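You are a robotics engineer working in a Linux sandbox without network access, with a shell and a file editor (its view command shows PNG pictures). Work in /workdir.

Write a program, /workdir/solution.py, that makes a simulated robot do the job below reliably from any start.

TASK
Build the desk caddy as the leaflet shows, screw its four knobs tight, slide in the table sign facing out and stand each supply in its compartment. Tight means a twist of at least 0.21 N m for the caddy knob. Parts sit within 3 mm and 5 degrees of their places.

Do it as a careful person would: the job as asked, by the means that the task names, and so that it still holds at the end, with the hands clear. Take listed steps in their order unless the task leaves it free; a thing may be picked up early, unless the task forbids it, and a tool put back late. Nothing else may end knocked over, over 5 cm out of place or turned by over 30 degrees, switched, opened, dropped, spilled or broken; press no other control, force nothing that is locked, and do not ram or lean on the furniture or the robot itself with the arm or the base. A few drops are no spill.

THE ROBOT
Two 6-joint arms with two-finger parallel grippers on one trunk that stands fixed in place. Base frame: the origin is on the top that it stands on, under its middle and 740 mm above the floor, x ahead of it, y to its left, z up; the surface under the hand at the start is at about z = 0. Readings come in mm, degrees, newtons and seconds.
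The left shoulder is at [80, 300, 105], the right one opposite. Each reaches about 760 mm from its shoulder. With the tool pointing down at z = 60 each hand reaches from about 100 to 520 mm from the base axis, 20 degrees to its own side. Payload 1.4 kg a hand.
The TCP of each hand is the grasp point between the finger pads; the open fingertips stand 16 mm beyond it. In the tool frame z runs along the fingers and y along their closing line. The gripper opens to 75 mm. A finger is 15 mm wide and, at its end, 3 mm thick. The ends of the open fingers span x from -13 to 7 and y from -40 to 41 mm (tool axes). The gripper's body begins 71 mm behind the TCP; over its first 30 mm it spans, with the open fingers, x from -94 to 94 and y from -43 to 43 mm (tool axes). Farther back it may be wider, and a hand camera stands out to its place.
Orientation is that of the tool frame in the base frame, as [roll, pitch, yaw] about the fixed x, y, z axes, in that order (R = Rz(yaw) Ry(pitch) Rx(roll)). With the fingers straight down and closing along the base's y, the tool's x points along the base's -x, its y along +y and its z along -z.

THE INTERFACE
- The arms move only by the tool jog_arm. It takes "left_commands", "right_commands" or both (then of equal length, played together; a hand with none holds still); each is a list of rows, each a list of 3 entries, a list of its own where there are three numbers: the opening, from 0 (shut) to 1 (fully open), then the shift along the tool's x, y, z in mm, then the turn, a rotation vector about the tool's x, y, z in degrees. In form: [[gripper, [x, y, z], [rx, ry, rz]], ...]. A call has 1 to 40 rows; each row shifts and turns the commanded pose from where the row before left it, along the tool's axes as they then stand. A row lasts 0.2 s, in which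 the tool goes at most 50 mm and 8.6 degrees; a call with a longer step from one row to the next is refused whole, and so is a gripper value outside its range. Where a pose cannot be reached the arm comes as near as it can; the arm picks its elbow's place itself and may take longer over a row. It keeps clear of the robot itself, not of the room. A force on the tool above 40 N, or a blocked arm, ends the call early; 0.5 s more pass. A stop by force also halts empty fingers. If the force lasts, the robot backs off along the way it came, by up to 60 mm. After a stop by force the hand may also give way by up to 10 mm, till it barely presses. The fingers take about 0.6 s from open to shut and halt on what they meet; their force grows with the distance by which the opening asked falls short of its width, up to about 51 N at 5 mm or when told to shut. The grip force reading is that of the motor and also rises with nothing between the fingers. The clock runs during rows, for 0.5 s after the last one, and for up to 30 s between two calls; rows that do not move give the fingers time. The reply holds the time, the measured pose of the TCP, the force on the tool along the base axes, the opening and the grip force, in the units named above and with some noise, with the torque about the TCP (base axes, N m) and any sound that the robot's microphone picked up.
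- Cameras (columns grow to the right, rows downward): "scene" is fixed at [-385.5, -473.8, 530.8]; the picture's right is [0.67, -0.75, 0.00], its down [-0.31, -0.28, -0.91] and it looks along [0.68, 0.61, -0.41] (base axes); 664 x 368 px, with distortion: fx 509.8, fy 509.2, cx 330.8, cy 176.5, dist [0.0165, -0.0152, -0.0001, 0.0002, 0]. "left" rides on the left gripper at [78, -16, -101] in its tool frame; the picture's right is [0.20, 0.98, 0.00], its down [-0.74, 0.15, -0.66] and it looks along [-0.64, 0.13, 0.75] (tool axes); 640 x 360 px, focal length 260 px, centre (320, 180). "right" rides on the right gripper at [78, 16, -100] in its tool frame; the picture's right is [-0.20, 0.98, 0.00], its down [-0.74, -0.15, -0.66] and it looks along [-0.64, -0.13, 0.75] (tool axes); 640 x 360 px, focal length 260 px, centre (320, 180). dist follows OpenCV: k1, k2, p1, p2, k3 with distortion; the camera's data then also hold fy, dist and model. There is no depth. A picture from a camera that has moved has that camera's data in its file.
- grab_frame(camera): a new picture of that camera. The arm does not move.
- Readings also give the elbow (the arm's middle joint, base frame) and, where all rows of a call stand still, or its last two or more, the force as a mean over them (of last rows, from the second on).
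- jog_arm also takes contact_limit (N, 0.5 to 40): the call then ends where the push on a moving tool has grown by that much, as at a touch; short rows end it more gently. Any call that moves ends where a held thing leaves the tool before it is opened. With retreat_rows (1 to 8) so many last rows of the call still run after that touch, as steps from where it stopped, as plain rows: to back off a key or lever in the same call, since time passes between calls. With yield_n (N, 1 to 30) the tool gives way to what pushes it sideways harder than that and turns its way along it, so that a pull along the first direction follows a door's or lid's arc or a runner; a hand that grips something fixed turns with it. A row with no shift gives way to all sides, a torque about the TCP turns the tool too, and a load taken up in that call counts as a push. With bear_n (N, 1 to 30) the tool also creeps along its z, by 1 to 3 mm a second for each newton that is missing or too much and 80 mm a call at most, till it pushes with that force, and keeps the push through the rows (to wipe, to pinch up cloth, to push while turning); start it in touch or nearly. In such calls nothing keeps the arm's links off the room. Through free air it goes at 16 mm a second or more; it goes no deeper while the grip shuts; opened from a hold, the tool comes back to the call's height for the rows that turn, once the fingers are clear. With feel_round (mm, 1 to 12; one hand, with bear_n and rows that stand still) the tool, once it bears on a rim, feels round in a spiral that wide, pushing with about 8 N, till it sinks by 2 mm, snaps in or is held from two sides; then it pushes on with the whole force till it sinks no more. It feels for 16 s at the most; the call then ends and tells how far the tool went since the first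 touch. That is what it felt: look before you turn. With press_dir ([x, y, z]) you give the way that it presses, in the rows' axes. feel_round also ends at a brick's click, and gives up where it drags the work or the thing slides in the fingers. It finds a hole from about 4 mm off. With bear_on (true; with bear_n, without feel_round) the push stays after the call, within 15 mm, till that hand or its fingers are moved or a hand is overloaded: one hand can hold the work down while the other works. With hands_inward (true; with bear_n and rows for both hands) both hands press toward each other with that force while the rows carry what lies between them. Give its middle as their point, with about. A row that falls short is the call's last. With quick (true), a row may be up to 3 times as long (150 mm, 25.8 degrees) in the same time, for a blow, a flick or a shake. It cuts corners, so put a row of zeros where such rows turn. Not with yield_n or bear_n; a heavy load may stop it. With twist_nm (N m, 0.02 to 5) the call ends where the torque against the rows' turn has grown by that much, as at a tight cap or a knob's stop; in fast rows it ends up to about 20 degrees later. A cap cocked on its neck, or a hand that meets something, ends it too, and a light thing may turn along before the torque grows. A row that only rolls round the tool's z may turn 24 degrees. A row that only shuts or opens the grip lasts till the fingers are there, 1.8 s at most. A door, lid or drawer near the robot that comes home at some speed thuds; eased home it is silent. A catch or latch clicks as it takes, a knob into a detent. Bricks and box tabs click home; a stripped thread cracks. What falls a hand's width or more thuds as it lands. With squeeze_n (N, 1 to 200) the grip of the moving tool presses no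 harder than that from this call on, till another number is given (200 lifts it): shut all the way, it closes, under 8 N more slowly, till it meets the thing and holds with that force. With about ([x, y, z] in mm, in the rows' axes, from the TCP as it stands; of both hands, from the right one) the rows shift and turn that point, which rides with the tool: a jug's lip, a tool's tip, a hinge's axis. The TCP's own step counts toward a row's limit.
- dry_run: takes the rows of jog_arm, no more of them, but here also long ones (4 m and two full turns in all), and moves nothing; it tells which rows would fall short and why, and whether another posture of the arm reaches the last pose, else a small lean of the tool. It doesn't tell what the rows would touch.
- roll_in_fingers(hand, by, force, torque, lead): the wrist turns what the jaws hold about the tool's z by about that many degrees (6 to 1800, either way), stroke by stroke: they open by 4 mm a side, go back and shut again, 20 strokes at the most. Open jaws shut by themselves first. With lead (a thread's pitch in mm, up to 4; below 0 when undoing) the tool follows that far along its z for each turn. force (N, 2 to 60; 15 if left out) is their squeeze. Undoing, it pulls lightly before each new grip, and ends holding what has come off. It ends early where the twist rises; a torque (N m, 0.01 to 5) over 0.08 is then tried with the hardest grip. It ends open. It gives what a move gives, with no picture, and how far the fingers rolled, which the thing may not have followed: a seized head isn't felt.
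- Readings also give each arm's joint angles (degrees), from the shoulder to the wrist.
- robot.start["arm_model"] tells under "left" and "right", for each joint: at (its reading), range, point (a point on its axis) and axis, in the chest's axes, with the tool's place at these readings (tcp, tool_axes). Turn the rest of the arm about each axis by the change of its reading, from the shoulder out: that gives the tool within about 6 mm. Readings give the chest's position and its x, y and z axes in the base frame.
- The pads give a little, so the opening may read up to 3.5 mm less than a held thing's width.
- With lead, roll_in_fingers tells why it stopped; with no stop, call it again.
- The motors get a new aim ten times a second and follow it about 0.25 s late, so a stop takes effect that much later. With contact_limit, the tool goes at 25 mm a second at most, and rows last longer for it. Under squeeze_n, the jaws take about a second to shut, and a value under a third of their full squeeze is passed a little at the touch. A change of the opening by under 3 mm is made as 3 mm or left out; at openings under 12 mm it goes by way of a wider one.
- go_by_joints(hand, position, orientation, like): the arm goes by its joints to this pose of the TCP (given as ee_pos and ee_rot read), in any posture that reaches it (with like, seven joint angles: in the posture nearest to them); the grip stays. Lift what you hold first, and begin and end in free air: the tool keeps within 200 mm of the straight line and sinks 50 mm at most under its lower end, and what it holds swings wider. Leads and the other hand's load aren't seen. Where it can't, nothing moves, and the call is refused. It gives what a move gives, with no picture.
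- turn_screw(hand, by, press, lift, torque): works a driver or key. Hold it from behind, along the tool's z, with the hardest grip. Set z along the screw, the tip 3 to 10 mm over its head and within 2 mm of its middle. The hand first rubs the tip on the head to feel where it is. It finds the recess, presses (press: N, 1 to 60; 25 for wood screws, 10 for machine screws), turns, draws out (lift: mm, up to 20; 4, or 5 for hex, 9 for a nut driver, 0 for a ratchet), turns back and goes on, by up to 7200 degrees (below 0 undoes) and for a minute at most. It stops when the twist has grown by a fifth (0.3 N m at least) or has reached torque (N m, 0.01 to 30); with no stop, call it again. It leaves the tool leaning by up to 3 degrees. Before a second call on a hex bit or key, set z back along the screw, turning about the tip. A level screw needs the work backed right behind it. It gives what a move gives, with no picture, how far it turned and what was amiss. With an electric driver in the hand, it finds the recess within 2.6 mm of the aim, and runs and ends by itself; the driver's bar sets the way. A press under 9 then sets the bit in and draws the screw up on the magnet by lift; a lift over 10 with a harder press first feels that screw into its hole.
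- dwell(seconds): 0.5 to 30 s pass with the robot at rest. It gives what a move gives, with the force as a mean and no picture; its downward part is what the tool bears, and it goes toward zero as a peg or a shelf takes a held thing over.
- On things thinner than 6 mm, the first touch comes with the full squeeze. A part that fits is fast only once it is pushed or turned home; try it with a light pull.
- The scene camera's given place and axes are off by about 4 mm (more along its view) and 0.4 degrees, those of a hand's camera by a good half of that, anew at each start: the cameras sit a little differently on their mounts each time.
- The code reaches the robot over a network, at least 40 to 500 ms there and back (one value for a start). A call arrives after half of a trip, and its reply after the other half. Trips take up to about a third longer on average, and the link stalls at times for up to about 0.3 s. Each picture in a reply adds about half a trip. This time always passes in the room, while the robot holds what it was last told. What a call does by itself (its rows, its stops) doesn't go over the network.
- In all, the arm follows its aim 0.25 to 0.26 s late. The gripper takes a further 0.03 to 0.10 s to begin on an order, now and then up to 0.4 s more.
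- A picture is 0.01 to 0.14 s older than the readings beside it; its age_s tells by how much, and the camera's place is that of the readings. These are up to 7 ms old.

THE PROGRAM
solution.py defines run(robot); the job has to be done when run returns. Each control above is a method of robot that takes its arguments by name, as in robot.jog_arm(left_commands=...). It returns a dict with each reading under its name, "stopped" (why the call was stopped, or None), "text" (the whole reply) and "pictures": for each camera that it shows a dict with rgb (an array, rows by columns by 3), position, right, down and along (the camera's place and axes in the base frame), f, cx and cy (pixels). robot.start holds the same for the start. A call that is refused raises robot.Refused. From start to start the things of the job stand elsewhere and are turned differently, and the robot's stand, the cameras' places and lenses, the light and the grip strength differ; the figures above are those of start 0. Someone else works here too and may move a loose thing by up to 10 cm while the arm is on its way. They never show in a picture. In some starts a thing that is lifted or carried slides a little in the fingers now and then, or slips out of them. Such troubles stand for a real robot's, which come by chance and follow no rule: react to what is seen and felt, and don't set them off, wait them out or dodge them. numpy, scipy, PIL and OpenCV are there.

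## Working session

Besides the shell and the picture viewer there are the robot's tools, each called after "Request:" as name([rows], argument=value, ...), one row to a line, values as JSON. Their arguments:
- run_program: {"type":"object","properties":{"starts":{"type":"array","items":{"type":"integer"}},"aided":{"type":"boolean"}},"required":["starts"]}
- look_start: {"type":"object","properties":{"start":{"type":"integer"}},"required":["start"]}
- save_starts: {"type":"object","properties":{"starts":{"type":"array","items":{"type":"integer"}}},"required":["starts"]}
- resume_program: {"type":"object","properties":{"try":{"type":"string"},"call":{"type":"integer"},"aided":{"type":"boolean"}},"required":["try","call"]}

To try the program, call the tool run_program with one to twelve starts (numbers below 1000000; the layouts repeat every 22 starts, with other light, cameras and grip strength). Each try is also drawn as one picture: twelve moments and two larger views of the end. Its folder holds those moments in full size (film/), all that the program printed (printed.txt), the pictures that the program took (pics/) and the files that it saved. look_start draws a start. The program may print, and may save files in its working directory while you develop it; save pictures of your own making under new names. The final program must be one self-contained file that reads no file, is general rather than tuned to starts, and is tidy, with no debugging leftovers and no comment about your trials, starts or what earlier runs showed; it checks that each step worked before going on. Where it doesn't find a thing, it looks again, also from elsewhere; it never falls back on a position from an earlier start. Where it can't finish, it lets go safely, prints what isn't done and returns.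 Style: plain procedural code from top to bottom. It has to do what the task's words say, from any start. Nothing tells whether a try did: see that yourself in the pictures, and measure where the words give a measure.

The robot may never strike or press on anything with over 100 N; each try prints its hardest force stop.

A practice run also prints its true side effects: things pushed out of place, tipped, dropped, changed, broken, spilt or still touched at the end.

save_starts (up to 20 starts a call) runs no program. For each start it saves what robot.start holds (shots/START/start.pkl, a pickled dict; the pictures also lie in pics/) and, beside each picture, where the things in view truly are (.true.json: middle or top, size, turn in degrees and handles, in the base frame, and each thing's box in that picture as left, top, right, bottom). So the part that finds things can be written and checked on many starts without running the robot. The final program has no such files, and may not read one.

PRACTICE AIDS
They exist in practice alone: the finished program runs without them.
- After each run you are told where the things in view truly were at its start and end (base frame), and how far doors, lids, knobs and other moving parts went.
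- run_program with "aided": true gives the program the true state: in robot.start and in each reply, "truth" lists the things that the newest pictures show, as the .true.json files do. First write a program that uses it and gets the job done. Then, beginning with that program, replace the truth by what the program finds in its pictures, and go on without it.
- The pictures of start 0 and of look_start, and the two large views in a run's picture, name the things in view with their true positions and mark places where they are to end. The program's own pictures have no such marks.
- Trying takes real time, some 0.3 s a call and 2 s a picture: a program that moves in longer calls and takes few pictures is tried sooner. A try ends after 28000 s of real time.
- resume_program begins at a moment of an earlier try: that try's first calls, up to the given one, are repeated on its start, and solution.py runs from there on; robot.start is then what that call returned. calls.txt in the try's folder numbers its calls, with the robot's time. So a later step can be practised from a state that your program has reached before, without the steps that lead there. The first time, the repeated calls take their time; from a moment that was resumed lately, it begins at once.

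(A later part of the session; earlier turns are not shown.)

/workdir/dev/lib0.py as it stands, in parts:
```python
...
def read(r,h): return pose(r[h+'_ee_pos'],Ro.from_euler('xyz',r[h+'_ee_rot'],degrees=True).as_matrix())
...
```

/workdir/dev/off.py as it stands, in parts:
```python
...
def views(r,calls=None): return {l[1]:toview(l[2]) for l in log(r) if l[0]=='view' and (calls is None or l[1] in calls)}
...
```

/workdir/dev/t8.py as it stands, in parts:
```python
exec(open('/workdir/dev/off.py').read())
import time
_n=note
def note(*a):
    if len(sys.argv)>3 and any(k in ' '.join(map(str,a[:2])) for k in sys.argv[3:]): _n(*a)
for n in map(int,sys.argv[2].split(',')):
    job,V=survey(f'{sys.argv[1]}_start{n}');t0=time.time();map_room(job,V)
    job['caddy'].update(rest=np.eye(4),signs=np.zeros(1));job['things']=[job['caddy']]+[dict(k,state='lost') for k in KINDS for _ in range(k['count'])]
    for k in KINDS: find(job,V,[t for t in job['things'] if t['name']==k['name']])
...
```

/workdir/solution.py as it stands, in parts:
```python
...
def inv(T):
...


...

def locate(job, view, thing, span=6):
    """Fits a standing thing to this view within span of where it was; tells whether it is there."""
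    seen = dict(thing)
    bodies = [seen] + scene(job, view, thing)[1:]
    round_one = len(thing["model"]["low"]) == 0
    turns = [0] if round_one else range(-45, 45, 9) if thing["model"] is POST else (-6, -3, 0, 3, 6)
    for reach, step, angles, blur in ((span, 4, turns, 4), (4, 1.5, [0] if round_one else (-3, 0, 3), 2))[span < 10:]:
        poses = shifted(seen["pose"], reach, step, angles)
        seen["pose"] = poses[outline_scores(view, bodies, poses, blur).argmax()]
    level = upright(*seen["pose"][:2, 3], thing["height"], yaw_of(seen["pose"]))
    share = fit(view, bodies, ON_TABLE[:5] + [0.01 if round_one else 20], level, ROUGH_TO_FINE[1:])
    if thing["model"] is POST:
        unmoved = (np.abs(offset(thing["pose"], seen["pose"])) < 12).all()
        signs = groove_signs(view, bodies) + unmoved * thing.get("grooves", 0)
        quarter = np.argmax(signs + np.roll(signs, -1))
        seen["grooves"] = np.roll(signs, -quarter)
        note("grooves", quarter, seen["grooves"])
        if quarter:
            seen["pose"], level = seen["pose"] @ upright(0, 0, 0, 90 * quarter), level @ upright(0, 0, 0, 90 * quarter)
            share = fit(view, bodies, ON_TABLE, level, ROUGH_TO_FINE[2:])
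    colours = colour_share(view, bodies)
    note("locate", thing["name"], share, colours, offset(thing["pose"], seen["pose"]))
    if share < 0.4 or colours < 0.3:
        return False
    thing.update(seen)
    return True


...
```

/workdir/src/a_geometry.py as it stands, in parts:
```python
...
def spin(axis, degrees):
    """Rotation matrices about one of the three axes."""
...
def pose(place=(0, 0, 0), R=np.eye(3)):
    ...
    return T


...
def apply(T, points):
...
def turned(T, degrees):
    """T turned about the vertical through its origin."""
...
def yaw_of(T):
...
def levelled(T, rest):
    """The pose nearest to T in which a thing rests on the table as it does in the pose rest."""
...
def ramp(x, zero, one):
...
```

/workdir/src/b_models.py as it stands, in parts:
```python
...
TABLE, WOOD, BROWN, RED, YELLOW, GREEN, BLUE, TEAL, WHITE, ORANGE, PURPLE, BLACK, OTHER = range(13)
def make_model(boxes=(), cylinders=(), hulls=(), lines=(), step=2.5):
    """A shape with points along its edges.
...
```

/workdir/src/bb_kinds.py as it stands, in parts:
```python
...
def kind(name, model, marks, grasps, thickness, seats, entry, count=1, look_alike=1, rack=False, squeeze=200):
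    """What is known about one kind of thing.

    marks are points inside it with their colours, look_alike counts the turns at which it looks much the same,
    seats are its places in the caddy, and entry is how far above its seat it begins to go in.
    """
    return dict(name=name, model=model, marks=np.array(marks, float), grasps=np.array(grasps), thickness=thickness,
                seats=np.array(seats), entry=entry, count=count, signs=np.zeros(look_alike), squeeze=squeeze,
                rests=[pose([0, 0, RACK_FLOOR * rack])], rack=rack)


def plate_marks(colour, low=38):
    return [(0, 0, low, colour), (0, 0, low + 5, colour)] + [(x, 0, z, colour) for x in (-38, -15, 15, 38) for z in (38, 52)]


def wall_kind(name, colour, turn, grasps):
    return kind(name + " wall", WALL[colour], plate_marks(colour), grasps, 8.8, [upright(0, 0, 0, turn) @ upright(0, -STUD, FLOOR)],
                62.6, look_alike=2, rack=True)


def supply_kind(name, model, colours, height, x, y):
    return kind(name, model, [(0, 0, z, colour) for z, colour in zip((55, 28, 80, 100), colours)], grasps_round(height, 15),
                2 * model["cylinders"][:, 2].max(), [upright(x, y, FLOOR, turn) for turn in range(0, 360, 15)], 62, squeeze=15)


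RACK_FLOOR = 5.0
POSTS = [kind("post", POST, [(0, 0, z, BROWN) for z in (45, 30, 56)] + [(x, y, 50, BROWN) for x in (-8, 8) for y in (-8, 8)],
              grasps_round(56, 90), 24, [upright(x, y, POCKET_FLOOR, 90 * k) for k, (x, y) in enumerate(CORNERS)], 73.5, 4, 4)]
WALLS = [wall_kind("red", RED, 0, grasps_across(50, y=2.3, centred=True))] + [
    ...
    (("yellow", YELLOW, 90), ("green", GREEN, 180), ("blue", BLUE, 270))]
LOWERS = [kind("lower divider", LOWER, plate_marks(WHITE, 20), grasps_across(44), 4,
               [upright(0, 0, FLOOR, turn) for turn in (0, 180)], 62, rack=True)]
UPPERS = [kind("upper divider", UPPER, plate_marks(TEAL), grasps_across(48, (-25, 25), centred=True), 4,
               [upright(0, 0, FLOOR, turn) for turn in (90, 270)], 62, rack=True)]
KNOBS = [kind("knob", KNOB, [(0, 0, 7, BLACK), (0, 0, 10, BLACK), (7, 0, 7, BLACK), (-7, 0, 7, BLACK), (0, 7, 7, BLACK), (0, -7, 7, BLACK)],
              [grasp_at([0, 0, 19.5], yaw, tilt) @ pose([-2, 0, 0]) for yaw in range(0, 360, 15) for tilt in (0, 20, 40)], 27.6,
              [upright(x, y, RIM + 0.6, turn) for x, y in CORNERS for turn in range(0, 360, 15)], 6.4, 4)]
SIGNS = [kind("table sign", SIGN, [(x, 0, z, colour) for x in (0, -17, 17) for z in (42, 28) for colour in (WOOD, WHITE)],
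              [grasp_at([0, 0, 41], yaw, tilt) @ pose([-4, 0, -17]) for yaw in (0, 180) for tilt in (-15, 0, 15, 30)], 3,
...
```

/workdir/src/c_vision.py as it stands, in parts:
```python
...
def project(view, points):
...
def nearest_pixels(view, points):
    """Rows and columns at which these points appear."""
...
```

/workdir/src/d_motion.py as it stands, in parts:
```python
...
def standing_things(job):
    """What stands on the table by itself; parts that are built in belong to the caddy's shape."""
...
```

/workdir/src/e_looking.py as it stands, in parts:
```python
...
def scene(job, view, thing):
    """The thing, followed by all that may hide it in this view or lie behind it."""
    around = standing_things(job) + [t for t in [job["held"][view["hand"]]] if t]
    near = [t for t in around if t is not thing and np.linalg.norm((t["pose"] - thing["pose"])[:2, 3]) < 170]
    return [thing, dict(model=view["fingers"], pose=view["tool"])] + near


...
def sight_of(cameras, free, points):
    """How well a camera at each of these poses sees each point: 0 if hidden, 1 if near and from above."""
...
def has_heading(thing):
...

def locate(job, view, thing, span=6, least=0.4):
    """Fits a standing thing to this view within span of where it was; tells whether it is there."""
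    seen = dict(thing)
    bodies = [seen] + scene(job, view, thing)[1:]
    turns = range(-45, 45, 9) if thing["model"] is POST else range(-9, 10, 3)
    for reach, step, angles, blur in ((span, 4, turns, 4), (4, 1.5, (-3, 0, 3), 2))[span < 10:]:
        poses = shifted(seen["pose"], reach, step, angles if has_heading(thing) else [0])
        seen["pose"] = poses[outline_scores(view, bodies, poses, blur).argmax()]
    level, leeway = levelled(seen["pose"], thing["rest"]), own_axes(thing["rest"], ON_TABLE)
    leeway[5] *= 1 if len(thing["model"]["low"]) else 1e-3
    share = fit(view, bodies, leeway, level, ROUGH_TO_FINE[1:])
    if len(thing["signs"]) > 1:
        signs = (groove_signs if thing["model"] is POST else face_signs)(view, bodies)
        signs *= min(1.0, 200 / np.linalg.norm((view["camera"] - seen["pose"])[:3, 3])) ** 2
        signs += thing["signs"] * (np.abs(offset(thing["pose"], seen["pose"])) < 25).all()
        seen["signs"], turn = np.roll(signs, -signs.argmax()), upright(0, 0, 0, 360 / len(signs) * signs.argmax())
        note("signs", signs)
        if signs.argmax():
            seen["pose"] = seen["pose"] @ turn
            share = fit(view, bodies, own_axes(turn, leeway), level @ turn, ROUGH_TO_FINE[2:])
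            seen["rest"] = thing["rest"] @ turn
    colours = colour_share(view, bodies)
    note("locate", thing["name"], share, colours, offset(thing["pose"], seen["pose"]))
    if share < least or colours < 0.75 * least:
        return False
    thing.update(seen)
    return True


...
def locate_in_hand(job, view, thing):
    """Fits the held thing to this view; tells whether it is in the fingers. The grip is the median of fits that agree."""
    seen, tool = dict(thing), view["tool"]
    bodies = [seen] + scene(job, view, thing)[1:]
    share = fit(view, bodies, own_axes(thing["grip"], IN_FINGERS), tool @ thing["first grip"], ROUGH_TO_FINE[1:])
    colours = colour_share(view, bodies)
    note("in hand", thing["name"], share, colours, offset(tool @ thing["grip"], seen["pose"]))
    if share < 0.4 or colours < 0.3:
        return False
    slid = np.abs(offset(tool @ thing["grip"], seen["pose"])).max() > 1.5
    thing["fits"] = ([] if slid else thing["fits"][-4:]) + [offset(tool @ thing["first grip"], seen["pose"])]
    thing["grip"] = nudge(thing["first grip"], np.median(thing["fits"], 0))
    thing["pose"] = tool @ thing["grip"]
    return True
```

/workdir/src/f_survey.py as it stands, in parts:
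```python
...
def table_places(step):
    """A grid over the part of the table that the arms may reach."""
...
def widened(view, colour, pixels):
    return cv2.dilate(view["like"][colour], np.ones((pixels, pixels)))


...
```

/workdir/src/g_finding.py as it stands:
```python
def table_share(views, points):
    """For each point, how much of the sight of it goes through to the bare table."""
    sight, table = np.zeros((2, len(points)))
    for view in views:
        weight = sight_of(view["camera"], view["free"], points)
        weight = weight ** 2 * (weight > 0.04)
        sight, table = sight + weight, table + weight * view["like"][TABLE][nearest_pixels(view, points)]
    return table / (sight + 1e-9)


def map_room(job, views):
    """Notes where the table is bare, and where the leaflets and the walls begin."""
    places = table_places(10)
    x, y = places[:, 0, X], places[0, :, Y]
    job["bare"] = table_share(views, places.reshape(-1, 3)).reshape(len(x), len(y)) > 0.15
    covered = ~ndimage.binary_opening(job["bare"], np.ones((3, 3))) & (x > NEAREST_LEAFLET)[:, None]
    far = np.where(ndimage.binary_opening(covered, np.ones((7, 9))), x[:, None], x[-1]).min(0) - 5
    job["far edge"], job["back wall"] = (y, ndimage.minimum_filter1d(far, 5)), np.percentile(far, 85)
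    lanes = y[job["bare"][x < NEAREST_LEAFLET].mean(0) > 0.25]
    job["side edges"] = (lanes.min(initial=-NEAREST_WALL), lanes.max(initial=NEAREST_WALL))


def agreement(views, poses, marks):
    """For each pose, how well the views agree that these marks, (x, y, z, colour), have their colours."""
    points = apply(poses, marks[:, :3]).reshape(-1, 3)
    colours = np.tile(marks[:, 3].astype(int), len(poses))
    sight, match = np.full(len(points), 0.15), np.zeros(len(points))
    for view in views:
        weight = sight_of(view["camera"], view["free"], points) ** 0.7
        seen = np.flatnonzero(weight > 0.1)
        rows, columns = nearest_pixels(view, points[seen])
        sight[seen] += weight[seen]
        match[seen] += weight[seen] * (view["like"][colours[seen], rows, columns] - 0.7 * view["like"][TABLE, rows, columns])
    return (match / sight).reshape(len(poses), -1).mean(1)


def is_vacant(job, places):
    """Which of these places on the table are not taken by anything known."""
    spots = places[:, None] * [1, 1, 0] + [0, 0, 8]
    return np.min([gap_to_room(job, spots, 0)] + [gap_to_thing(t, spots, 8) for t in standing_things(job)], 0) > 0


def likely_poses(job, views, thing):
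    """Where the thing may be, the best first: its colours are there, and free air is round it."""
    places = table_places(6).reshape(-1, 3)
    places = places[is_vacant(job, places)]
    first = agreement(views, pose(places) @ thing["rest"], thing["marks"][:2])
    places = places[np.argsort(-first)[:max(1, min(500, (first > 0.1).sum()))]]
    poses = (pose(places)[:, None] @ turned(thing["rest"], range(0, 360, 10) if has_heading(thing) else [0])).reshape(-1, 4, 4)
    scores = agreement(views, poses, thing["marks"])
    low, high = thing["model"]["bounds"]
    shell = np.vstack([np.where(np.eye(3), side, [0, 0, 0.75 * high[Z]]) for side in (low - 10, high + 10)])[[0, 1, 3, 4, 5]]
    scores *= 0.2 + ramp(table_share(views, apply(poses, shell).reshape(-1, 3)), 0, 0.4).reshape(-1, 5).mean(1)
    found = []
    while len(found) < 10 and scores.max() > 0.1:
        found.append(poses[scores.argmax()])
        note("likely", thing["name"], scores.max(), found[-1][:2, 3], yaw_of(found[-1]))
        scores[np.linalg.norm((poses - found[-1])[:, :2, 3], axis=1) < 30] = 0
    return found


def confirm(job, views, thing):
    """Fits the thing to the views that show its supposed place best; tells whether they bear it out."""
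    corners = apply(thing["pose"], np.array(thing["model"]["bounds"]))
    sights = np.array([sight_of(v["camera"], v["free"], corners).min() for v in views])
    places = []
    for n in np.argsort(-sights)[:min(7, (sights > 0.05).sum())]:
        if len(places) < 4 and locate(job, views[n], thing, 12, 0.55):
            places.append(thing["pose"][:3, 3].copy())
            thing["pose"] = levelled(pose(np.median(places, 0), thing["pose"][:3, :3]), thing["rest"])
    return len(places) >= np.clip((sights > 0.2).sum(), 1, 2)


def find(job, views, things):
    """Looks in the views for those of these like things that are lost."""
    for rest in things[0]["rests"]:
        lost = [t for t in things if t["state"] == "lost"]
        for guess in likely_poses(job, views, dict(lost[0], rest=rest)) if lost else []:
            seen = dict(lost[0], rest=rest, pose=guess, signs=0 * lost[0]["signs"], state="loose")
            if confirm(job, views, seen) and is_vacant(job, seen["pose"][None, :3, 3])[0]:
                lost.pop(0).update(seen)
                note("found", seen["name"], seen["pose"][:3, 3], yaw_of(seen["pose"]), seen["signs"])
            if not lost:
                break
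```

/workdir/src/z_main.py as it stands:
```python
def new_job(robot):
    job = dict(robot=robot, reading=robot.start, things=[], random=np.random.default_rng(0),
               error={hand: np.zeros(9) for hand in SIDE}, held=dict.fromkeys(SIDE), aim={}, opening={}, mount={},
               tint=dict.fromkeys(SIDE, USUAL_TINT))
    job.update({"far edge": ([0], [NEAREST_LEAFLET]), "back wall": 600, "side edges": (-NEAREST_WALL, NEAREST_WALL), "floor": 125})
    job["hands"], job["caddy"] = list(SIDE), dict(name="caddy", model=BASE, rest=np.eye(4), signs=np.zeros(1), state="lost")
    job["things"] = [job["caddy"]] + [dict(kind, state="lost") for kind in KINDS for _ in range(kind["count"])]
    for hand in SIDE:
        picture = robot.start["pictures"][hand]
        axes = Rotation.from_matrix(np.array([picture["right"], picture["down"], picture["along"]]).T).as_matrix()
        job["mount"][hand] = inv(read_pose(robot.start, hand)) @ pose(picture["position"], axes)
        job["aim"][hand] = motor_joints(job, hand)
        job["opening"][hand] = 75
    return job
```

```bash
cd /workdir && python3 - <<'E'
s=open('src/g_finding.py').read()
s=s.replace('''    return (match / sight).reshape(len(poses), -1).mean(1)''','''    return (match / sight).reshape(len(poses), -1).sum(1) / len(np.unique(marks[:, :3], axis=0))''')
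s=s.replace('''    scores *= 0.2 + ramp(table_share(views, apply(poses, shell).reshape(-1, 3)), 0, 0.4).reshape(-1, 5).mean(1)
''','''    air = ramp(table_share(views, apply(poses, shell).reshape(-1, 3)), -0.05, 0.3).reshape(-1, 5)
    rack = ramp(agreement(views, poses, RACK_MARKS), -0.05, 0.3) if thing["rack"] else np.ones(len(poses))
    S0 = scores.copy()
    scores *= air.prod(1) ** 0.3 * rack
''')
s=s.replace("yaw_of(found[-1]))","yaw_of(found[-1]), S0[scores.argmax()], air[scores.argmax()], rack[scores.argmax()])")
open('src/g_finding.py','w').write(s)
s=open('src/bb_kinds.py').read()
s=s.replace("RACK_FLOOR = 5.0\n","RACK_FLOOR = 5.0\nRACK_MARKS = np.array([(x, y, 4, BROWN) for x in (-22, 0, 22) for y in (-8, 8)])\n")
open('src/bb_kinds.py','w').write(s)
E
python3 dev/t8.py 025 1,3,8,17 "likely lower" "likely table" "likely knob" "found knob" | awk '{k=$1 $2; if(k==p) c++; else c=0; p=k; if(c<5) print}'
```

```text
likely lower divider 0.45 [ 260. -358.] 90.0 0.89 [1.   0.53 0.88 0.31 0.71] 1.0
likely lower divider 0.11 [ 260. -604.] 80.0 0.28 [1.   0.14 1.   0.74 0.71] 0.83
likely table sign 0.26 [ 272. -724.] 90.0 0.57 [1.   0.37 0.32 0.81 1.  ] 0.92
likely table sign 0.14 [ 278. -760.] -30.0 0.47 [1.   0.14 1.   1.   0.14] 0.98
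likely knob 0.8 [314. 110.] 0.0 0.8 [1. 1. 1. 1. 1.] 1.0
likely knob 0.75 [ 122. -190.] 0.0 0.77 [1.   1.   1.   1.   0.91] 1.0
likely knob 0.74 [ 386. -154.] 0.0 0.74 [1. 1. 1. 1. 1.] 1.0
likely knob 0.59 [ 374. -238.] 0.0 0.68 [1.   1.   1.   1.   0.64] 1.0
likely knob 0.54 [ 26. 266.] 0.0 0.81 [1.   1.   0.32 0.83 1.  ] 1.0
found knob [316.88 112.3    0.  ] 0.0 [0.]
found knob [ 127.12 -189.32    0.  ] 0.0 [0.]
found knob [ 387.73 -156.29    0.  ] -0.0 [0.]
found knob [ 377.17 -242.22    0.  ] 0.0 [0.]
1 32 views 13 s
  frame [ 1.22  0.95 -1.13] median 3.5
  OFF table sign [ 259.53 -780.91] [190.0, -355.0, 30.0] 433 11 [ 0.11 -0.11]
  OFF knob [ 127.12 -189.32] [320.0, 104.0, 7.0] 354 0 [0.]
  OFF knob [ 387.73 -156.29] [320.0, 104.0, 7.0] 275 0 [0.]
  OFF knob [ 377.17 -242.22] [320.0, 104.0, 7.0] 357 0 [0.]
likely lower divider 0.63 [260.  50.] 90.0 0.88 [1.   0.69 1.   0.86 0.55] 1.0
likely lower divider 0.31 [254.  80.] 100.0 0.62 [0.57 0.2  1.   0.9  1.  ] 1.0
likely table sign 0.23 [ 260. -436.] 60.0 0.84 [1.   0.14 0.96 0.18 0.9 ] 0.87
likely table sign 0.22 [ 278. -682.] 0.0 0.89 [1.   0.14 1.   0.14 0.5 ] 0.99
likely table sign 0.18 [ 272. -520.] -50.0 0.75 [0.14 0.14 1.   0.85 0.85] 0.87
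likely table sign 0.17 [ 248. -490.] 80.0 0.78 [0.88 0.14 0.14 1.   1.  ] 0.71
likely table sign 0.16 [ 278. -652.] 10.0 0.91 [1.   0.14 1.   0.14 0.14] 1.0
likely knob 0.81 [362. 326.] 0.0 0.81 [1. 1. 1. 1. 1.] 1.0
likely knob 0.7 [290. -94.] 0.0 0.7 [1. 1. 1. 1. 1.] 1.0
likely knob 0.54 [362.  26.] 0.0 0.54 [1. 1. 1. 1. 1.] 1.0
likely knob 0.46 [ 386. -580.] 0.0 0.52 [1.   1.   1.   1.   0.67] 1.0
likely knob 0.34 [  50. -358.] 0.0 0.61 [1.   1.   0.15 1.   1.  ] 1.0
found knob [363.79 324.22   0.  ] 0.0 [0.]
found knob [291.8  -93.37   0.  ] -0.0 [0.]
found knob [368.3   29.82   0.  ] -0.0 [0.]
3 32 views 14 s
  LOST knob [[364.0, 20.0, 7.0], [386.0, 383.0, 7.0], [368.0, 314.0, 7.0]]
  frame [-5.64  1.33 -2.01] median 2.4
  OFF yellow wall [278.1  407.39] [294.0, 405.0, 36.0] 10 37 [0. 0.]
  OFF table sign [ 290.98 -402.01] [190.0, 45.0, 30.0] 463 177 [ 0.35 -0.37]
  OFF post [147.18 556.38] [160.0, 550.0, 33.0] 2 11 [ 2.39  0.48 -0.31  1.6 ]
  OFF knob [291.8  -93.37] [364.0, 20.0, 7.0] 147 0 [0.]
likely table sign 0.29 [ 278. -748.] 70.0 0.93 [0.14 0.98 1.   0.14 1.  ] 1.0
likely table sign 0.22 [ 254. -262.] 120.0 0.69 [1.   0.14 0.85 0.67 0.3 ] 0.99
likely table sign 0.2 [ 254. -214.] 50.0 0.51 [1.   0.14 1.   0.91 0.35] 1.0
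likely table sign 0.16 [ 278. -778.] 70.0 0.91 [0.14 1.   1.   0.14 0.14] 1.0
likely table sign 0.14 [ 266. -664.] 130.0 0.55 [1.   1.   1.   0.14 0.14] 0.79
likely knob 0.82 [ 26. 104.] 0.0 0.82 [1. 1. 1. 1. 1.] 1.0
likely knob 0.61 [ 344. -286.] 0.0 0.61 [1. 1. 1. 1. 1.] 1.0
likely knob 0.46 [ 86. 230.] 0.0 0.81 [0.17 1.   1.   0.93 0.93] 1.0
likely knob 0.44 [ 392. -142.] 0.0 0.52 [1.   1.   1.   1.   0.59] 1.0
likely knob 0.36 [ 98. 296.] 0.0 0.65 [0.14 1.   1.   1.   1.  ] 1.0
found knob [ 22.61 107.43   0.  ] 0.0 [0.]
found knob [ 348.73 -296.17    0.  ] 0.0 [0.]
found knob [ 401.55 -145.87    0.  ] 0.0 [0.]
8 32 views 15 s
  LOST glue bottle [[115.0, -100.0, 29.0]]
  LOST lower divider [[255.0, -255.0, 35.0]]
  ? knob [ 22.61 107.43]
  ? knob [ 348.73 -296.17]
  ? knob [ 401.55 -145.87]
  LOST knob []
  frame [-2.9   0.58  0.28] median 3.9
  OFF yellow wall [ 369.85 -828.68] [294.0, 105.0, 36.0] 934 179 [ 0.   -0.11]
  OFF blue wall [254.42  91.05] [250.0, 105.0, 36.0] 12 0 [0.12 0.  ]
  OFF table sign [ 254.16 -235.55] [190.0, -255.0, 30.0] 66 -173 [ 0.16 -0.17]
  OFF post [383.21 194.11] [388.0, 200.0, 33.0] 9 69 [ 0.16 -0.02 -0.14  0.04]
  OFF post [263.94 349.64] [258.0, 340.0, 33.0] 12 1 [ 1.65  0.14 -0.25  1.26]
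likely lower divider 0.33 [ 248. -166.] 90.0 0.93 [1.   0.19 1.   0.34 0.5 ] 1.0
likely lower divider 0.25 [ 248. -136.] 70.0 0.58 [1.   0.28 1.   0.27 0.78] 1.0
likely knob 0.69 [182. 110.] 0.0 0.69 [1. 1. 1. 1. 1.] 1.0
likely knob 0.68 [236. -70.] 0.0 0.68 [1. 1. 1. 1. 1.] 1.0
likely knob 0.67 [158.   2.] 0.0 0.67 [1. 1. 1. 1. 1.] 1.0
likely knob 0.35 [ 38. 272.] 0.0 0.75 [1.   0.87 1.   0.24 0.37] 1.0
likely knob 0.34 [ 80. 230.] 0.0 0.69 [0.16 0.79 1.   1.   0.74] 1.0
found knob [183.95 105.9    0.  ] 0.0 [0.]
found knob [232.01 -69.29   0.  ] 0.0 [0.]
found knob [162.15   0.87   0.  ] -0.0 [0.]
17 32 views 14 s
  LOST table sign [[190.0, -155.0, 30.0]]
  LOST knob [[236.0, -67.0, 7.0], [185.0, 104.0, 7.0]]
  frame [ 4.44 -4.51  1.59] median 3.0
  OFF post [269.19 338.61] [263.0, 339.0, 33.0] 3 12 [ 1.27  0.54 -0.01  0.72]
  OFF post [ 88.4 419.2] [83.0, 419.0, 33.0] 3 -24 [ 1.25  0.28 -0.29  0.68]
  OFF knob [162.15   0.87] [236.0, -67.0, 7.0] 97 0 [0.]
```

```bash
cd /workdir && python3 - <<'E'
s=open('src/g_finding.py').read()
a=s.index("def agreement");b=s.index("def is_vacant")
s=s[:a]+'''def note_cover(job, view):
    """Notes for each pixel how far off the nearest known thing is that covers it."""
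    view["cover"] = np.full(view["rgb"].shape[:2], 1e4, np.float32)
    middles = [(apply(inv(view["camera"]) @ t["pose"], t["model"]["points"].mean(0)), t) for t in standing_things(job)]
    for middle, thing in sorted(middles, key=lambda m: -m[0][Z]):
        if middle[Z] > 80:
            outline = project(view, apply(thing["pose"], thing["model"]["points"])).astype(np.int32)
            cv2.fillConvexPoly(view["cover"], cv2.convexHull(outline), float(middle[Z]))


def clear_sight(view, points):
    """How well the view shows each point, where no known thing is in the way."""
    depth = apply(inv(view["camera"]), points)[..., Z]
    return sight_of(view["camera"], view["free"], points) * (depth < view["cover"][nearest_pixels(view, points)])


def agreement(views, poses, marks):
    """For each pose, how well the views agree that these marks, (x, y, z, colour), have their colours."""
    spots, which = np.unique(marks[:, :3], axis=0, return_inverse=True)
    points = apply(poses, spots)
    sight, match = np.full(points.shape[:2], 0.1), np.zeros(points.shape[:2])
    for view in views:
        near = np.flatnonzero(sight_of(view["camera"], view["free"], points[:, 0]) > 0.06)
        weight = clear_sight(view, points[near].reshape(-1, 3)).reshape(-1, len(spots))
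        rows, columns = (a.T for a in nearest_pixels(view, points[near]))
        sight[near] += weight
        for colour in np.unique(marks[:, 3]).astype(int):
            match[near] += weight * widened(view, colour, 5)[rows, columns] * np.isin(range(len(spots)), which[marks[:, 3] == colour])
    return (match / sight).mean(1)


'''+s[b:]
s=s.replace('''    for rest in things[0]["rests"]:
''','''    for view in views:
        note_cover(job, view)
    for rest in things[0]["rests"]:
''')
s=s.replace('''    sights = np.array([sight_of(v["camera"], v["free"], corners).min() for v in views])''','''    sights = np.array([sight_of(v["camera"], v["free"], corners).min() * (clear_sight(v, marks) > 0).mean() for v in views])''')
s=s.replace('''    corners = apply(thing["pose"], np.array(thing["model"]["bounds"]))''','''    corners, marks = apply(thing["pose"], np.array(thing["model"]["bounds"])), apply(thing["pose"], thing["marks"][:, :3])''')
s=s.replace('''        weight = sight_of(view["camera"], view["free"], points)
        weight = weight ** 2 * (weight > 0.04)''','''        weight = clear_sight(view, points)
        weight = weight ** 2 * (weight > 0.04)''')
s=s.replace('''    places = table_places(10)
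    x, y =''','''    for view in views:
        note_cover(job, view)
    places = table_places(10)
    x, y =''')
s=s.replace("first > 0.1)","first > 0.25)").replace("scores.max() > 0.1:","scores.max() > 0.2:")
s=s.replace('''ramp(agreement(views, poses, RACK_MARKS), -0.05, 0.3)''','''ramp(agreement(views, poses, RACK_MARKS), 0, 0.5)''')
s=s.replace('''thing["marks"][:2])''','''thing["marks"][(thing["marks"][:, :2] == 0).all(1)])''')
s=s.replace('''-0.05, 0.3).reshape(-1, 5)''','''-0.02, 0.15).reshape(-1, 5)''').replace("(low - 10, high + 10)","(low - 13, high + 13)")
open('src/g_finding.py','w').write(s)
s=open('src/f_survey.py').read()
s=s.replace('cv2.dilate(view["like"][colour], np.ones','cv2.dilate(view["like"][colour].astype(np.float32), np.ones')
open('src/f_survey.py','w').write(s)
E
python3 dev/t8.py 025 1,3,8,17 "likely lower" "likely table" "likely yellow" "found knob" | awk '{k=$1 $2; if(k==p) c++; else c=0; p=k; if(c<4) print}' | grep -v "knob.*\[0.\]"
```

```text
likely yellow wall 0.72 [296.  -4.] 80.0 0.88 [1.   1.   1.   0.95 0.98] 0.83
likely yellow wall 0.66 [ 392. -892.] -80.0 0.66 [1. 1. 1. 1. 1.] 1.0
likely yellow wall 0.59 [290.  56.] -70.0 0.61 [1.  1.  0.9 1.  1. ] 1.0
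likely yellow wall 0.48 [ 398. -922.] -80.0 0.52 [1. 1. 1. 1. 1.] 0.93
likely lower divider 0.63 [ 260. -328.] -80.0 0.85 [1.   1.   0.91 0.39 1.  ] 1.0
likely lower divider 0.42 [ 326. -604.] 100.0 0.82 [1.   1.   1.   0.12 1.  ] 0.97
likely lower divider 0.36 [ 266. -616.] 70.0 0.75 [1.   0.12 1.   1.   0.74] 1.0
likely lower divider 0.35 [ 260. -700.] -50.0 0.53 [1.   1.   1.   0.41 0.66] 0.99
likely table sign 1.28 [ 194. -358.] -90.0 1.28 [1. 1. 1. 1. 1.] 1.0
likely table sign 1.08 [ 194. -328.] 70.0 1.08 [1. 1. 1. 1. 1.] 1.0
likely table sign 1.08 [ 272. -724.] -60.0 1.28 [0.57 1.   1.   1.   1.  ] 1.0
likely table sign 1.02 [242. 158.] 40.0 1.02 [1. 1. 1. 1. 1.] 1.0
1 32 views 14 s
  frame [ 1.28  0.94 -1.14] median 3.5
likely yellow wall 0.51 [284. 362.] -70.0 0.62 [0.53 1.   1.   1.   1.  ] 1.0
likely yellow wall 0.45 [284. 428.] -100.0 0.93 [1.   0.47 1.   0.42 1.  ] 0.79
likely yellow wall 0.38 [290. 458.] 60.0 0.61 [0.23 1.   1.   1.   1.  ] 0.96
likely yellow wall 0.36 [302. 386.] 20.0 0.55 [1.   1.   1.   0.24 1.  ] 1.0
likely lower divider 0.95 [260.  62.] -90.0 0.98 [1. 1. 1. 1. 1.] 0.97
likely lower divider 0.91 [260.  32.] -100.0 0.91 [1. 1. 1. 1. 1.] 1.0
likely lower divider 0.68 [254.  92.] 110.0 0.69 [0.95 1.   1.   1.   1.  ] 1.0
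likely lower divider 0.63 [ 320. -256.] 100.0 0.63 [1. 1. 1. 1. 1.] 1.0
likely table sign 1.51 [188.  44.] 100.0 1.51 [1. 1. 1. 1. 1.] 1.0
likely table sign 1.18 [194.  74.] 70.0 1.18 [1. 1. 1. 1. 1.] 1.0
likely table sign 1.11 [ 266. -202.] -140.0 1.15 [1.   1.   1.   0.91 1.  ] 1.0
likely table sign 1.07 [272. 104.] 180.0 1.15 [1.   1.   1.   0.79 1.  ] 1.0
3 32 views 18 s
  frame [-5.52  0.67 -1.98] median 2.3
  OFF table sign [246.3  589.35] [190.0, 45.0, 30.0] 541 -47 [-0.01 -0.06]
  OFF post [147.18 556.38] [160.0, 550.0, 33.0] 2 11 [ 2.39  0.48 -0.31  1.6 ]
likely yellow wall 0.61 [ 368. -808.] -90.0 0.65 [1. 1. 1. 1. 1.] 0.94
likely yellow wall 0.42 [296.  68.] 100.0 0.79 [1.   1.   0.12 1.   1.  ] 1.0
likely yellow wall 0.35 [ 368. -778.] 80.0 0.47 [1.   1.   0.91 1.   0.41] 1.0
likely yellow wall 0.34 [ 296. -502.] -170.0 0.36 [1.   1.   1.   0.82 1.  ] 1.0
likely lower divider 0.89 [ 254. -268.] -90.0 0.97 [1.   1.   1.   0.75 1.  ] 1.0
likely lower divider 0.7 [ 254. -226.] 80.0 0.76 [1.   0.75 1.   1.   1.  ] 1.0
likely lower divider 0.68 [ 308. -568.] 100.0 0.68 [1. 1. 1. 1. 1.] 1.0
likely lower divider 0.61 [ 308. -520.] 110.0 0.61 [1. 1. 1. 1. 1.] 1.0
likely table sign 1.35 [ 188. -262.] 100.0 1.35 [1. 1. 1. 1. 1.] 1.0
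likely table sign 1.22 [ 266. -298.] 180.0 1.22 [1. 1. 1. 1. 1.] 1.0
likely table sign 1.18 [ 188. -232.] 70.0 1.18 [1. 1. 1. 1. 1.] 1.0
likely table sign 1.02 [ 314. -520.] -50.0 1.02 [1. 1. 1. 1. 1.] 1.0
8 32 views 19 s
  LOST glue bottle [[115.0, -100.0, 29.0]]
  LOST yellow wall [[294.0, 105.0, 36.0]]
  LOST table sign [[190.0, -255.0, 30.0]]
  ? knob [ 348.73 -296.16]
  ? knob [ 22.61 107.43]
  ? knob [406.9   89.56]
  ? knob [ 401.55 -145.86]
  frame [-2.58  0.53  0.31] median 3.1
  OFF blue wall [254.43  91.06] [250.0, 105.0, 36.0] 12 0 [0.12 0.  ]
  OFF post [263.93 349.64] [258.0, 340.0, 33.0] 12 1 [ 1.65  0.14 -0.25  1.26]
  OFF post [383.14 195.27] [388.0, 200.0, 33.0] 9 69 [ 0.06 -0.07 -0.07  0.06]
likely yellow wall 0.74 [290. 212.] -100.0 0.82 [1.   1.   1.   0.85 1.  ] 0.95
likely yellow wall 0.69 [296. 164.] -100.0 0.73 [0.88 0.93 1.   1.   1.  ] 1.0
likely yellow wall 0.49 [314. 242.] -150.0 0.51 [1.   1.   0.93 1.   0.93] 1.0
likely yellow wall 0.46 [ 278. -412.] 170.0 0.46 [1. 1. 1. 1. 1.] 1.0
likely lower divider 0.8 [ 248. -172.] 90.0 0.96 [1.   1.   1.   0.53 1.  ] 1.0
likely lower divider 0.64 [ 248. -208.] -70.0 0.64 [1. 1. 1. 1. 1.] 1.0
likely lower divider 0.59 [ 290. -520.] 120.0 0.59 [1. 1. 1. 1. 1.] 1.0
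likely lower divider 0.58 [ 248. -118.] 60.0 0.67 [1.   0.63 1.   1.   1.  ] 1.0
likely table sign 1.44 [ 182. -166.] -90.0 1.44 [1. 1. 1. 1. 1.] 1.0
likely table sign 1.22 [ 182. -136.] 60.0 1.22 [1. 1. 1. 1. 1.] 1.0
likely table sign 1.16 [ 350. -658.] -130.0 1.16 [1. 1. 1. 1. 1.] 1.0
likely table sign 1.06 [ 182. -196.] -70.0 1.06 [1. 1. 1. 1. 1.] 1.0
17 32 views 17 s
  LOST knob [[236.0, -67.0, 7.0], [185.0, 104.0, 7.0]]
  frame [ 4.49 -4.83  1.65] median 2.8
  OFF table sign [ 298.34 -474.  ] [190.0, -155.0, 30.0] 339 -28 [ 0.09 -0.09]
  OFF post [269.48 338.61] [263.0, 339.0, 33.0] 3 13 [ 1.27  0.55 -0.01  0.71]
  OFF post [ 89.07 420.48] [83.0, 419.0, 33.0] 2 -21 [ 2.26  0.49 -0.4   1.37]
```

```bash
cd /workdir && python3 - <<'E'
s=open('src/g_finding.py').read()
a=s.index("def agreement");b=s.index("def is_vacant")
s=s[:a]+'''def agreement(views, poses, marks, colours):
    """For each pose, how well the views agree that these marks have one of these colours."""
    points = apply(poses, np.array(marks, float))
    sight, match = np.full(points.shape[:2], 0.1), np.zeros(points.shape[:2])
    for view in views:
        near = np.flatnonzero(sight_of(view["camera"], view["free"], points[:, 0]) > 0.06)
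        weight = clear_sight(view, points[near].reshape(-1, 3)).reshape(-1, len(marks))
        image = np.max([widened(view, colour, 4) for colour in colours], 0)
        sight[near] += weight
        match[near] += weight * image[nearest_pixels(view, points[near])].T
    return (match / sight).mean(1)


'''+s[b:]
a=s.index("def likely_poses")
s=s[:a]+'''def likely_poses(job, views, thing):
    """Where the thing may be, the best first: its colours are there and not round about."""
    marks, colours, (reach, _, top) = thing["marks"], thing["colours"], thing["model"]["bounds"][1]
    places = table_places(6).reshape(-1, 3)
    places = places[is_vacant(job, places)]
    first = agreement(views, pose(places) @ thing["rest"], marks[(marks[:, :2] == 0).all(1)], colours)
    first -= agreement(views, pose(places + [0, 0, top + 15]), [(0, 0, 0)], colours) / 2
    places = places[np.argsort(-first)[:max(1, min(700, (first > 0.2).sum()))]]
    poses = (pose(places)[:, None] @ turned(thing["rest"], range(0, 360, 10) if has_heading(thing) else [0])).reshape(-1, 4, 4)
    about = [*(spin(Z, np.arange(0, 360.0, 90)) @ [reach + 14, 0, 0.7 * top]), (0, 0, top + 14)]
    scores = agreement(views, poses, marks, colours) - agreement(views, poses, about, colours)
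    if thing["rack"]:
        scores *= ramp(agreement(views, poses, RACK_MARKS, [BROWN]), -0.1, 0.5)
    found = []
    while len(found) < 5 + thing["count"] and scores.max() > 0.15:
        found.append(poses[scores.argmax()])
        note("likely", thing["name"], scores.max(), found[-1][:2, 3], yaw_of(found[-1]))
        scores[np.linalg.norm((poses - found[-1])[:, :2, 3], axis=1) < 35] = 0
    return found


def confirm(job, views, thing):
    """Fits the thing to the views that show its supposed place best; tells how well they bear it out."""
    corners, marks = apply(thing["pose"], np.array(thing["model"]["bounds"])), apply(thing["pose"], thing["marks"])
    sights = np.array([sight_of(v["camera"], v["free"], corners).min() * (clear_sight(v, marks) > 0).mean() for v in views])
    places, matches = [], []
    for n in np.argsort(-sights)[:min(6, (sights > 0.06).sum())]:
        matches.append(locate(job, views[n], thing, 12))
        if matches[-1]:
            places.append(thing["pose"][:3, 3].copy())
            thing["pose"] = levelled(pose(np.median(places, 0), thing["pose"][:3, :3]), thing["rest"])
    note("confirm", thing["name"], thing["pose"][:2, 3], np.array(matches))
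    return sum(sorted(matches)[-3:]) / np.clip(len(matches), 1.3, 3)


def find(job, views, things):
    """Looks in the views for those of these like things that are lost."""
    for view in views:
        note_cover(job, view)
    for rest in things[0]["rests"]:
        lost, candidates = [t for t in things if t["state"] == "lost"], []
        for guess in likely_poses(job, views, dict(lost[0], rest=rest)) if lost else []:
            for turn in (0, 180)[:1 + (len(lost[0]["signs"]) == 2)]:
                seen = dict(lost[0], rest=rest, pose=turned(guess, turn), signs=0 * lost[0]["signs"], state="loose")
                candidates.append((confirm(job, views, seen), seen))
        for match, seen in sorted(candidates, key=lambda c: -c[0]):
            if lost and match > 0.45 and is_vacant(job, seen["pose"][None, :3, 3])[0]:
                lost.pop(0).update(seen)
                note("found", seen["name"], match, seen["pose"][:3, 3], yaw_of(seen["pose"]), seen["signs"])


'''
open('src/g_finding.py','w').write(s)
s=open('src/e_looking.py').read()
s=s.replace("def locate(job, view, thing, span=6, least=0.4):","def locate(job, view, thing, span=6):")
s=s.replace('''within span of where it was; tells whether it is there."""''','''within span of where it was; tells how well it matches, 0 if it is not there."""''')
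s=s.replace('''    if share < least or colours < 0.75 * least:
        return False
    thing.update(seen)
    return True''','''    if share < 0.4 or colours < 0.3:
        return 0
    thing.update(seen)
    return share * colours''')
s=s.replace('''    return [thing, dict(model=view["fingers"], pose=view["tool"])] + near
''','''    return [thing, dict(model=view["fingers"], pose=view["tool"])] + near
''')
s=s.replace('''    bodies = [seen] + scene(job, view, thing)[1:]
    turns =''','''    bodies = [seen] + scene(job, view, thing)[1:] + [rack_of(thing)] * (thing["rack"] and "rack seen" not in thing)
    turns =''').replace(' * (thing["rack"] and "rack seen" not in thing)',' * thing["rack"]')
open('src/e_looking.py','w').write(s)
s=open('src/bb_kinds.py').read()
s=s.replace('''marks=np.array(marks, float), grasps''','''marks=np.array(marks, float), colours=set(model["colours"]) - {OTHER}, grasps''')
s=s.replace("marks are points inside it with their colours,","marks are points inside it,")
a=s.index("def plate_marks");b=s.index("def wall_kind")
s=s[:a]+'''def plate_marks(middle=44):
    return [(0, 0, middle)] + [(x, 0, z) for x in (-40, -15, 15, 40) for z in (36, 52)]


'''+s[b:]
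s=s.replace("plate_marks(colour)","plate_marks()").replace("plate_marks(WHITE, 20)","plate_marks(24)").replace("plate_marks(TEAL)","plate_marks()")
s=s.replace("def supply_kind(name, model, colours, height, x, y):","def supply_kind(name, model, height, x, y):").replace("[(0, 0, z, colour) for z, colour in zip((55, 28, 80, 100), colours)]","[(0, 0, z) for z in (55, 25, 40, 80, 95)]")
import re
s=re.sub(r', (\(TEAL, TEAL, WHITE, TEAL\)|\[\w+\] \* 4)','',s)
s=s.replace("[(0, 0, z, BROWN) for z in (45, 30, 56)] + [(x, y, 50, BROWN) for","[(0, 0, z) for z in (45, 30, 56)] + [(x, y, 50) for")
s=s.replace("[(0, 0, 7, BLACK), (0, 0, 10, BLACK), (7, 0, 7, BLACK), (-7, 0, 7, BLACK), (0, 7, 7, BLACK), (0, -7, 7, BLACK)]","[(0, 0, 8)] + [(x, y, 7) for x in (-6, 6) for y in (-6, 6)]")
s=s.replace("[(x, 0, z, colour) for x in (0, -17, 17) for z in (42, 28) for colour in (WOOD, WHITE)]","[(x, 0, z) for x in (0, -17, 17) for z in (42, 28)]")
s=s.replace("RACK_MARKS = np.array([(x, y, 4, BROWN) for x in (-22, 0, 22) for y in (-8, 8)])","RACK_MARKS = [(x, y, 4) for x in (-22, 0, 22) for y in (-8, 8)]")
s=s.replace('''def plate_marks(''','''def rack_of(plate):
    """The part of a rack in which this plate stands."""
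    reach = plate["model"]["bounds"][1][X] + 8
    return dict(name="rack", model=make_model([(-reach, reach, -14, 14, -RACK_FLOOR, 13, BROWN)], step=20), pose=plate["pose"], state="loose")


def plate_marks(''')
open('src/bb_kinds.py','w').write(s)
E
sed -i "s/job\['caddy'\].update(rest=np.eye(4),/job['caddy'].update(rack=False,rest=np.eye(4),/" dev/t8.py; sed -i 's/rest=np.eye(4), signs=np.zeros(1), state/rest=np.eye(4), signs=np.zeros(1), rack=False, state/' src/z_main.py
python3 dev/t8.py 025 1,3,8,17 "confirm table" "found" | grep -v -E "found (glue|cray|penc)|OFF knob|\? knob" | cut -c1-110
```

```text
found red wall 0.82 [203.06   9.68   5.  ] -89.18 [ 1.12 -0.38]
found yellow wall 0.93 [290.03  14.     5.  ] -89.02 [ 0.81 -0.07]
found green wall 0.88 [333.43  13.97   5.  ] -88.79 [0.88 0.  ]
found blue wall 0.68 [246.14   9.57   5.  ] -89.21 [ 0.26 -0.68]
found upper divider 0.88 [ 301.91 -351.74    5.  ] -88.83 [0.]
found lower divider 0.93 [ 261.47 -351.56    5.  ] -89.02 [0.]
confirm table sign [ 274.16 -653.47] [0.   0.   0.   0.23 0.   0.26]
confirm table sign [ 271.76 -659.09] [0.   0.23 0.21 0.   0.28 0.  ]
confirm table sign [ 263.16 -603.6 ] [0.16 0.24 0.   0.16 0.   0.2 ]
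confirm table sign [ 266. -598.] [0 0 0 0 0 0]
confirm table sign [ 386. -862.] [0 0 0]
confirm table sign [ 386. -862.] [0 0 0]
confirm table sign [ 267.7  -661.94] [0.   0.   0.   0.   0.24 0.18]
confirm table sign [ 271.86 -664.65] [0.   0.21 0.   0.23 0.29 0.  ]
confirm table sign [ 322.51 -615.24] [0.   0.   0.   0.19 0.27 0.44]
confirm table sign [ 322.07 -615.78] [0.   0.2  0.25 0.22 0.2  0.41]
confirm table sign [ 195.67 -353.34] [0.54 0.85 0.62 0.   0.59 0.64]
confirm table sign [ 195.68 -353.33] [0.54 0.85 0.62 0.   0.59 0.64]
found table sign 0.7 [ 195.67 -353.34    5.  ] -88.79 [-0.68 -1.52]
found post 0.91 [  90.99 -114.07    0.  ] 31.53 [ 3.72  0.83 -1.32  1.57]
found post 0.91 [242.68 137.83   0.  ] 112.99 [ 3.16  1.76 -0.64  0.76]
found post 0.88 [347.98 -69.61   0.  ] 108.82 [ 3.35  1.25 -0.57  1.54]
found post 0.87 [135.73 178.46   0.  ] 93.44 [ 2.85  1.38 -0.25  1.21]
found knob 0.77 [316.87 111.78   0.  ] 0.0 [0.]
found knob 0.75 [ 388.08 -156.44    0.  ] -0.0 [0.]
found knob 0.7 [ 127.32 -189.86    0.  ] 0.0 [0.]
found knob 0.61 [ 377.65 -242.22    0.  ] 0.0 [0.]
1 32 views 36 s
  frame [ 1.43  1.   -1.14] median 3.6
found red wall 0.83 [197.04 411.42   5.  ] -87.43 [ 0.73 -0.47]
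found yellow wall 0.88 [284.71 413.74   5.  ] -85.86 [ 0.56 -0.41]
found green wall 0.77 [328.62 415.49   5.  ] -87.93 [ 0.75 -0.42]
found blue wall 0.66 [241.27 412.78   5.  ] -87.4 [ 1.18 -0.36]
found upper divider 0.8 [300.89  53.39   5.  ] -87.55 [0.]
found lower divider 0.87 [260.49  51.72   5.  ] -91.4 [0.]
confirm table sign [ 266. -784.] [0]
confirm table sign [ 280.38 -770.65] [0.19 0.  ]
confirm table sign [ 267.13 -653.44] [0.37 0.  ]
confirm table sign [ 269.32 -658.48] [0.44]
confirm table sign [ 326. -730.] [0 0]
confirm table sign [ 335.65 -734.32] [0.19 0.16]
confirm table sign [257.84  28.  ] [0.29 0.   0.   0.   0.   0.  ]
confirm table sign [262.88  28.64] [0.   0.26 0.   0.17]
confirm table sign [193.14  49.36] [0.81 0.5  0.5  0.83 0.39 0.46]
confirm table sign [193.7   49.39] [0.81 0.46 0.5  0.5  0.5  0.38]
confirm table sign [ 258.16 -821.52] [0.   0.14]
confirm table sign [ 284. -856.] [0 0]
found table sign 0.72 [193.14  49.36   5.  ] -88.44 [-1.23 -2.28]
found post 0.81 [148.35 556.38   0.  ] -91.44 [ 2.67  0.55 -0.28  1.85]
found post 0.78 [378.81 531.55   0.  ] -109.58 [0.42 0.16 0.01 0.27]
found post 0.76 [236.55 553.39   0.  ] -106.87 [ 1.06 -0.11 -0.15  1.02]
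found post 0.75 [124.37 454.87   0.  ] -110.3 [ 0.29 -0.05 -0.06  0.28]
found knob 0.68 [363.99 324.4    0.  ] -0.0 [0.]
found knob 0.66 [291.8  -95.39   0.  ] -0.0 [0.]
found knob 0.65 [368.45  27.36   0.  ] -0.0 [0.]
3 32 views 35 s
  LOST glue stick [[576.0, -25.0, 55.0]]
  LOST knob [[364.0, 20.0, 7.0], [386.0, 383.0, 7.0], [368.0, 314.0, 7.0]]
  frame [-5.36  1.16 -1.86] median 2.1
  OFF pencil tube [ 405.57 -230.21] [391.0, -231.0, 56.0] 11 0 [0.]
  OFF post [148.35 556.38] [160.0, 550.0, 33.0] 3 34 [ 2.67  0.55 -0.28  1.85]
  OFF post [378.81 531.55] [396.0, 527.0, 33.0] 9 -97 [0.42 0.16 0.01 0.27]
  OFF post [124.37 454.87] [130.0, 450.0, 33.0] 4 100 [ 0.29 -0.05 -0.06  0.28]
found red wall 0.83 [206.22 105.54   5.  ] -89.58 [1.05 0.13]
found yellow wall 0.77 [293.52 103.57   5.  ] -88.74 [0.65 0.  ]
found green wall 0.88 [338.87 103.52   5.  ] -90.93 [1. 0.]
found blue wall 0.72 [249.96 105.07   5.  ] -90.67 [ 1.15 -0.43]
found upper divider 0.76 [ 294.65 -256.81    5.  ] -89.95 [0.]
found lower divider 0.88 [ 256.65 -256.      5.  ] 88.91 [0.]
confirm table sign [292.4  362.31] [0.   0.   0.31]
confirm table sign [278. 350.] [0 0 0]
confirm table sign [ 190.4  -255.68] [0.   0.37 0.89 0.82 0.68 0.53]
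confirm table sign [ 190.35 -255.49] [0.43 0.69 0.51 0.82 0.53 0.38]
confirm table sign [ 266.22 -512.08] [0.   0.27 0.26 0.41]
confirm table sign [ 266.21 -512.34] [0.24 0.26 0.41]
confirm table sign [ 311.15 -617.17] [0.   0.14 0.2  0.  ]
confirm table sign [ 314.86 -590.65] [0.   0.   0.15 0.25]
confirm table sign [ 260. -616.] [0 0 0]
confirm table sign [ 251.7  -599.06] [0.   0.   0.   0.22]
confirm table sign [ 261.05 -545.94] [0.  0.  0.2 0.5]
confirm table sign [ 260.7  -560.35] [0.   0.   0.16 0.41]
found table sign 0.8 [ 190.4  -255.68    5.  ] -90.69 [ 0.75 -1.34]
found post 0.88 [363.82 -97.78   0.  ] -89.72 [ 3.16  1.09 -0.48  1.6 ]
found post 0.87 [263.93 349.63   0.  ] -90.46 [ 1.66  0.14 -0.25  1.26]
found post 0.85 [ 44.87 158.85   0.  ] 163.46 [ 2.63  1.13 -0.61  0.89]
found post 0.63 [383.27 196.18   0.  ] 113.14 [ 0.05 -0.07 -0.07  0.05]
found knob 0.77 [ 23.45 107.43   0.  ] 0.0 [0.]
found knob 0.7 [ 401.55 -145.9     0.  ] -0.0 [0.]
found knob 0.62 [ 347.31 -295.79    0.  ] 0.0 [0.]
found knob 0.62 [406.25  89.55   0.  ] -0.0 [0.]
8 32 views 34 s
  LOST glue bottle [[115.0, -100.0, 29.0]]
  frame [-1.39  0.9   0.07] median 2.0
  OFF pencil tube [ 478.29 -397.58] [473.0, -386.0, 56.0] 11 0 [0.]
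  OFF post [263.93 349.63] [258.0, 340.0, 33.0] 12 1 [ 1.66  0.14 -0.25  1.26]
  OFF post [383.27 196.18] [388.0, 200.0, 33.0] 7 69 [ 0.05 -0.07 -0.07  0.05]
found red wall 0.81 [206.72 206.28   5.  ] -92.24 [ 0.92 -0.49]
found yellow wall 0.84 [294.73 199.36   5.  ] -91.47 [ 0.15 -0.84]
found green wall 0.88 [339.58 201.84   5.  ] -92.63 [ 0.54 -0.48]
found blue wall 0.64 [251.22 202.03   5.  ] -91.15 [ 0.49 -0.9 ]
found upper divider 0.77 [ 288.77 -161.63    5.  ] 88.56 [0.]
found lower divider 0.89 [ 247.27 -158.94    5.  ] 88.23 [0.]
confirm table sign [ 224. -712.] []
confirm table sign [ 234.41 -725.07] [0.52]
confirm table sign [ 179.56 -156.51] [0.   0.27 0.31 0.   0.  ]
confirm table sign [ 183.04 -165.6 ] [0.   0.14 0.14 0.31 0.24]
confirm table sign [ 344. -694.] [0]
confirm table sign [ 344. -694.] [0]
confirm table sign [ 257.7  -200.65] [0.   0.   0.19 0.   0.  ]
confirm table sign [ 260. -208.] [0 0 0 0 0]
confirm table sign [ 251.27 -671.69] [0.48 0.32 0.46]
confirm table sign [ 215.41 -684.65] [0.   0.53]
confirm table sign [ 244.59 -150.7 ] [0.   0.   0.   0.   0.   0.29]
confirm table sign [ 260. -118.] [0 0 0 0 0 0]
found post 0.89 [106.02  58.45   0.  ] 87.87 [ 3.42  0.63 -1.55  1.25]
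found post 0.84 [ 89.78 421.76   0.  ] 132.31 [ 1.25  0.28 -0.27  0.69]
found post 0.82 [269.15 334.84   0.  ] -129.73 [0.1  0.07 0.   0.03]
found knob 0.78 [231.43 -70.46   0.  ] -0.0 [0.]
found knob 0.73 [162.91   0.87   0.  ] -0.0 [0.]
found knob 0.71 [183.49 105.86   0.  ] 0.0 [0.]
17 32 views 33 s
  LOST table sign [[190.0, -155.0, 30.0]]
  LOST post [[110.0, 55.0, 33.0], [143.0, 250.0, 33.0], [83.0, 419.0, 33.0], [263.0, 339.0, 33.0]]
  LOST knob [[236.0, -67.0, 7.0], [185.0, 104.0, 7.0]]
  frame [ 4.13 -3.99  1.66] median 3.0
  OFF post [ 89.78 421.76] [83.0, 419.0, 33.0] 2 -21 [ 1.25  0.28 -0.27  0.69]
  OFF post [269.15 334.84] [263.0, 339.0, 33.0] 1 -91 [0.1  0.07 0.   0.03]
```

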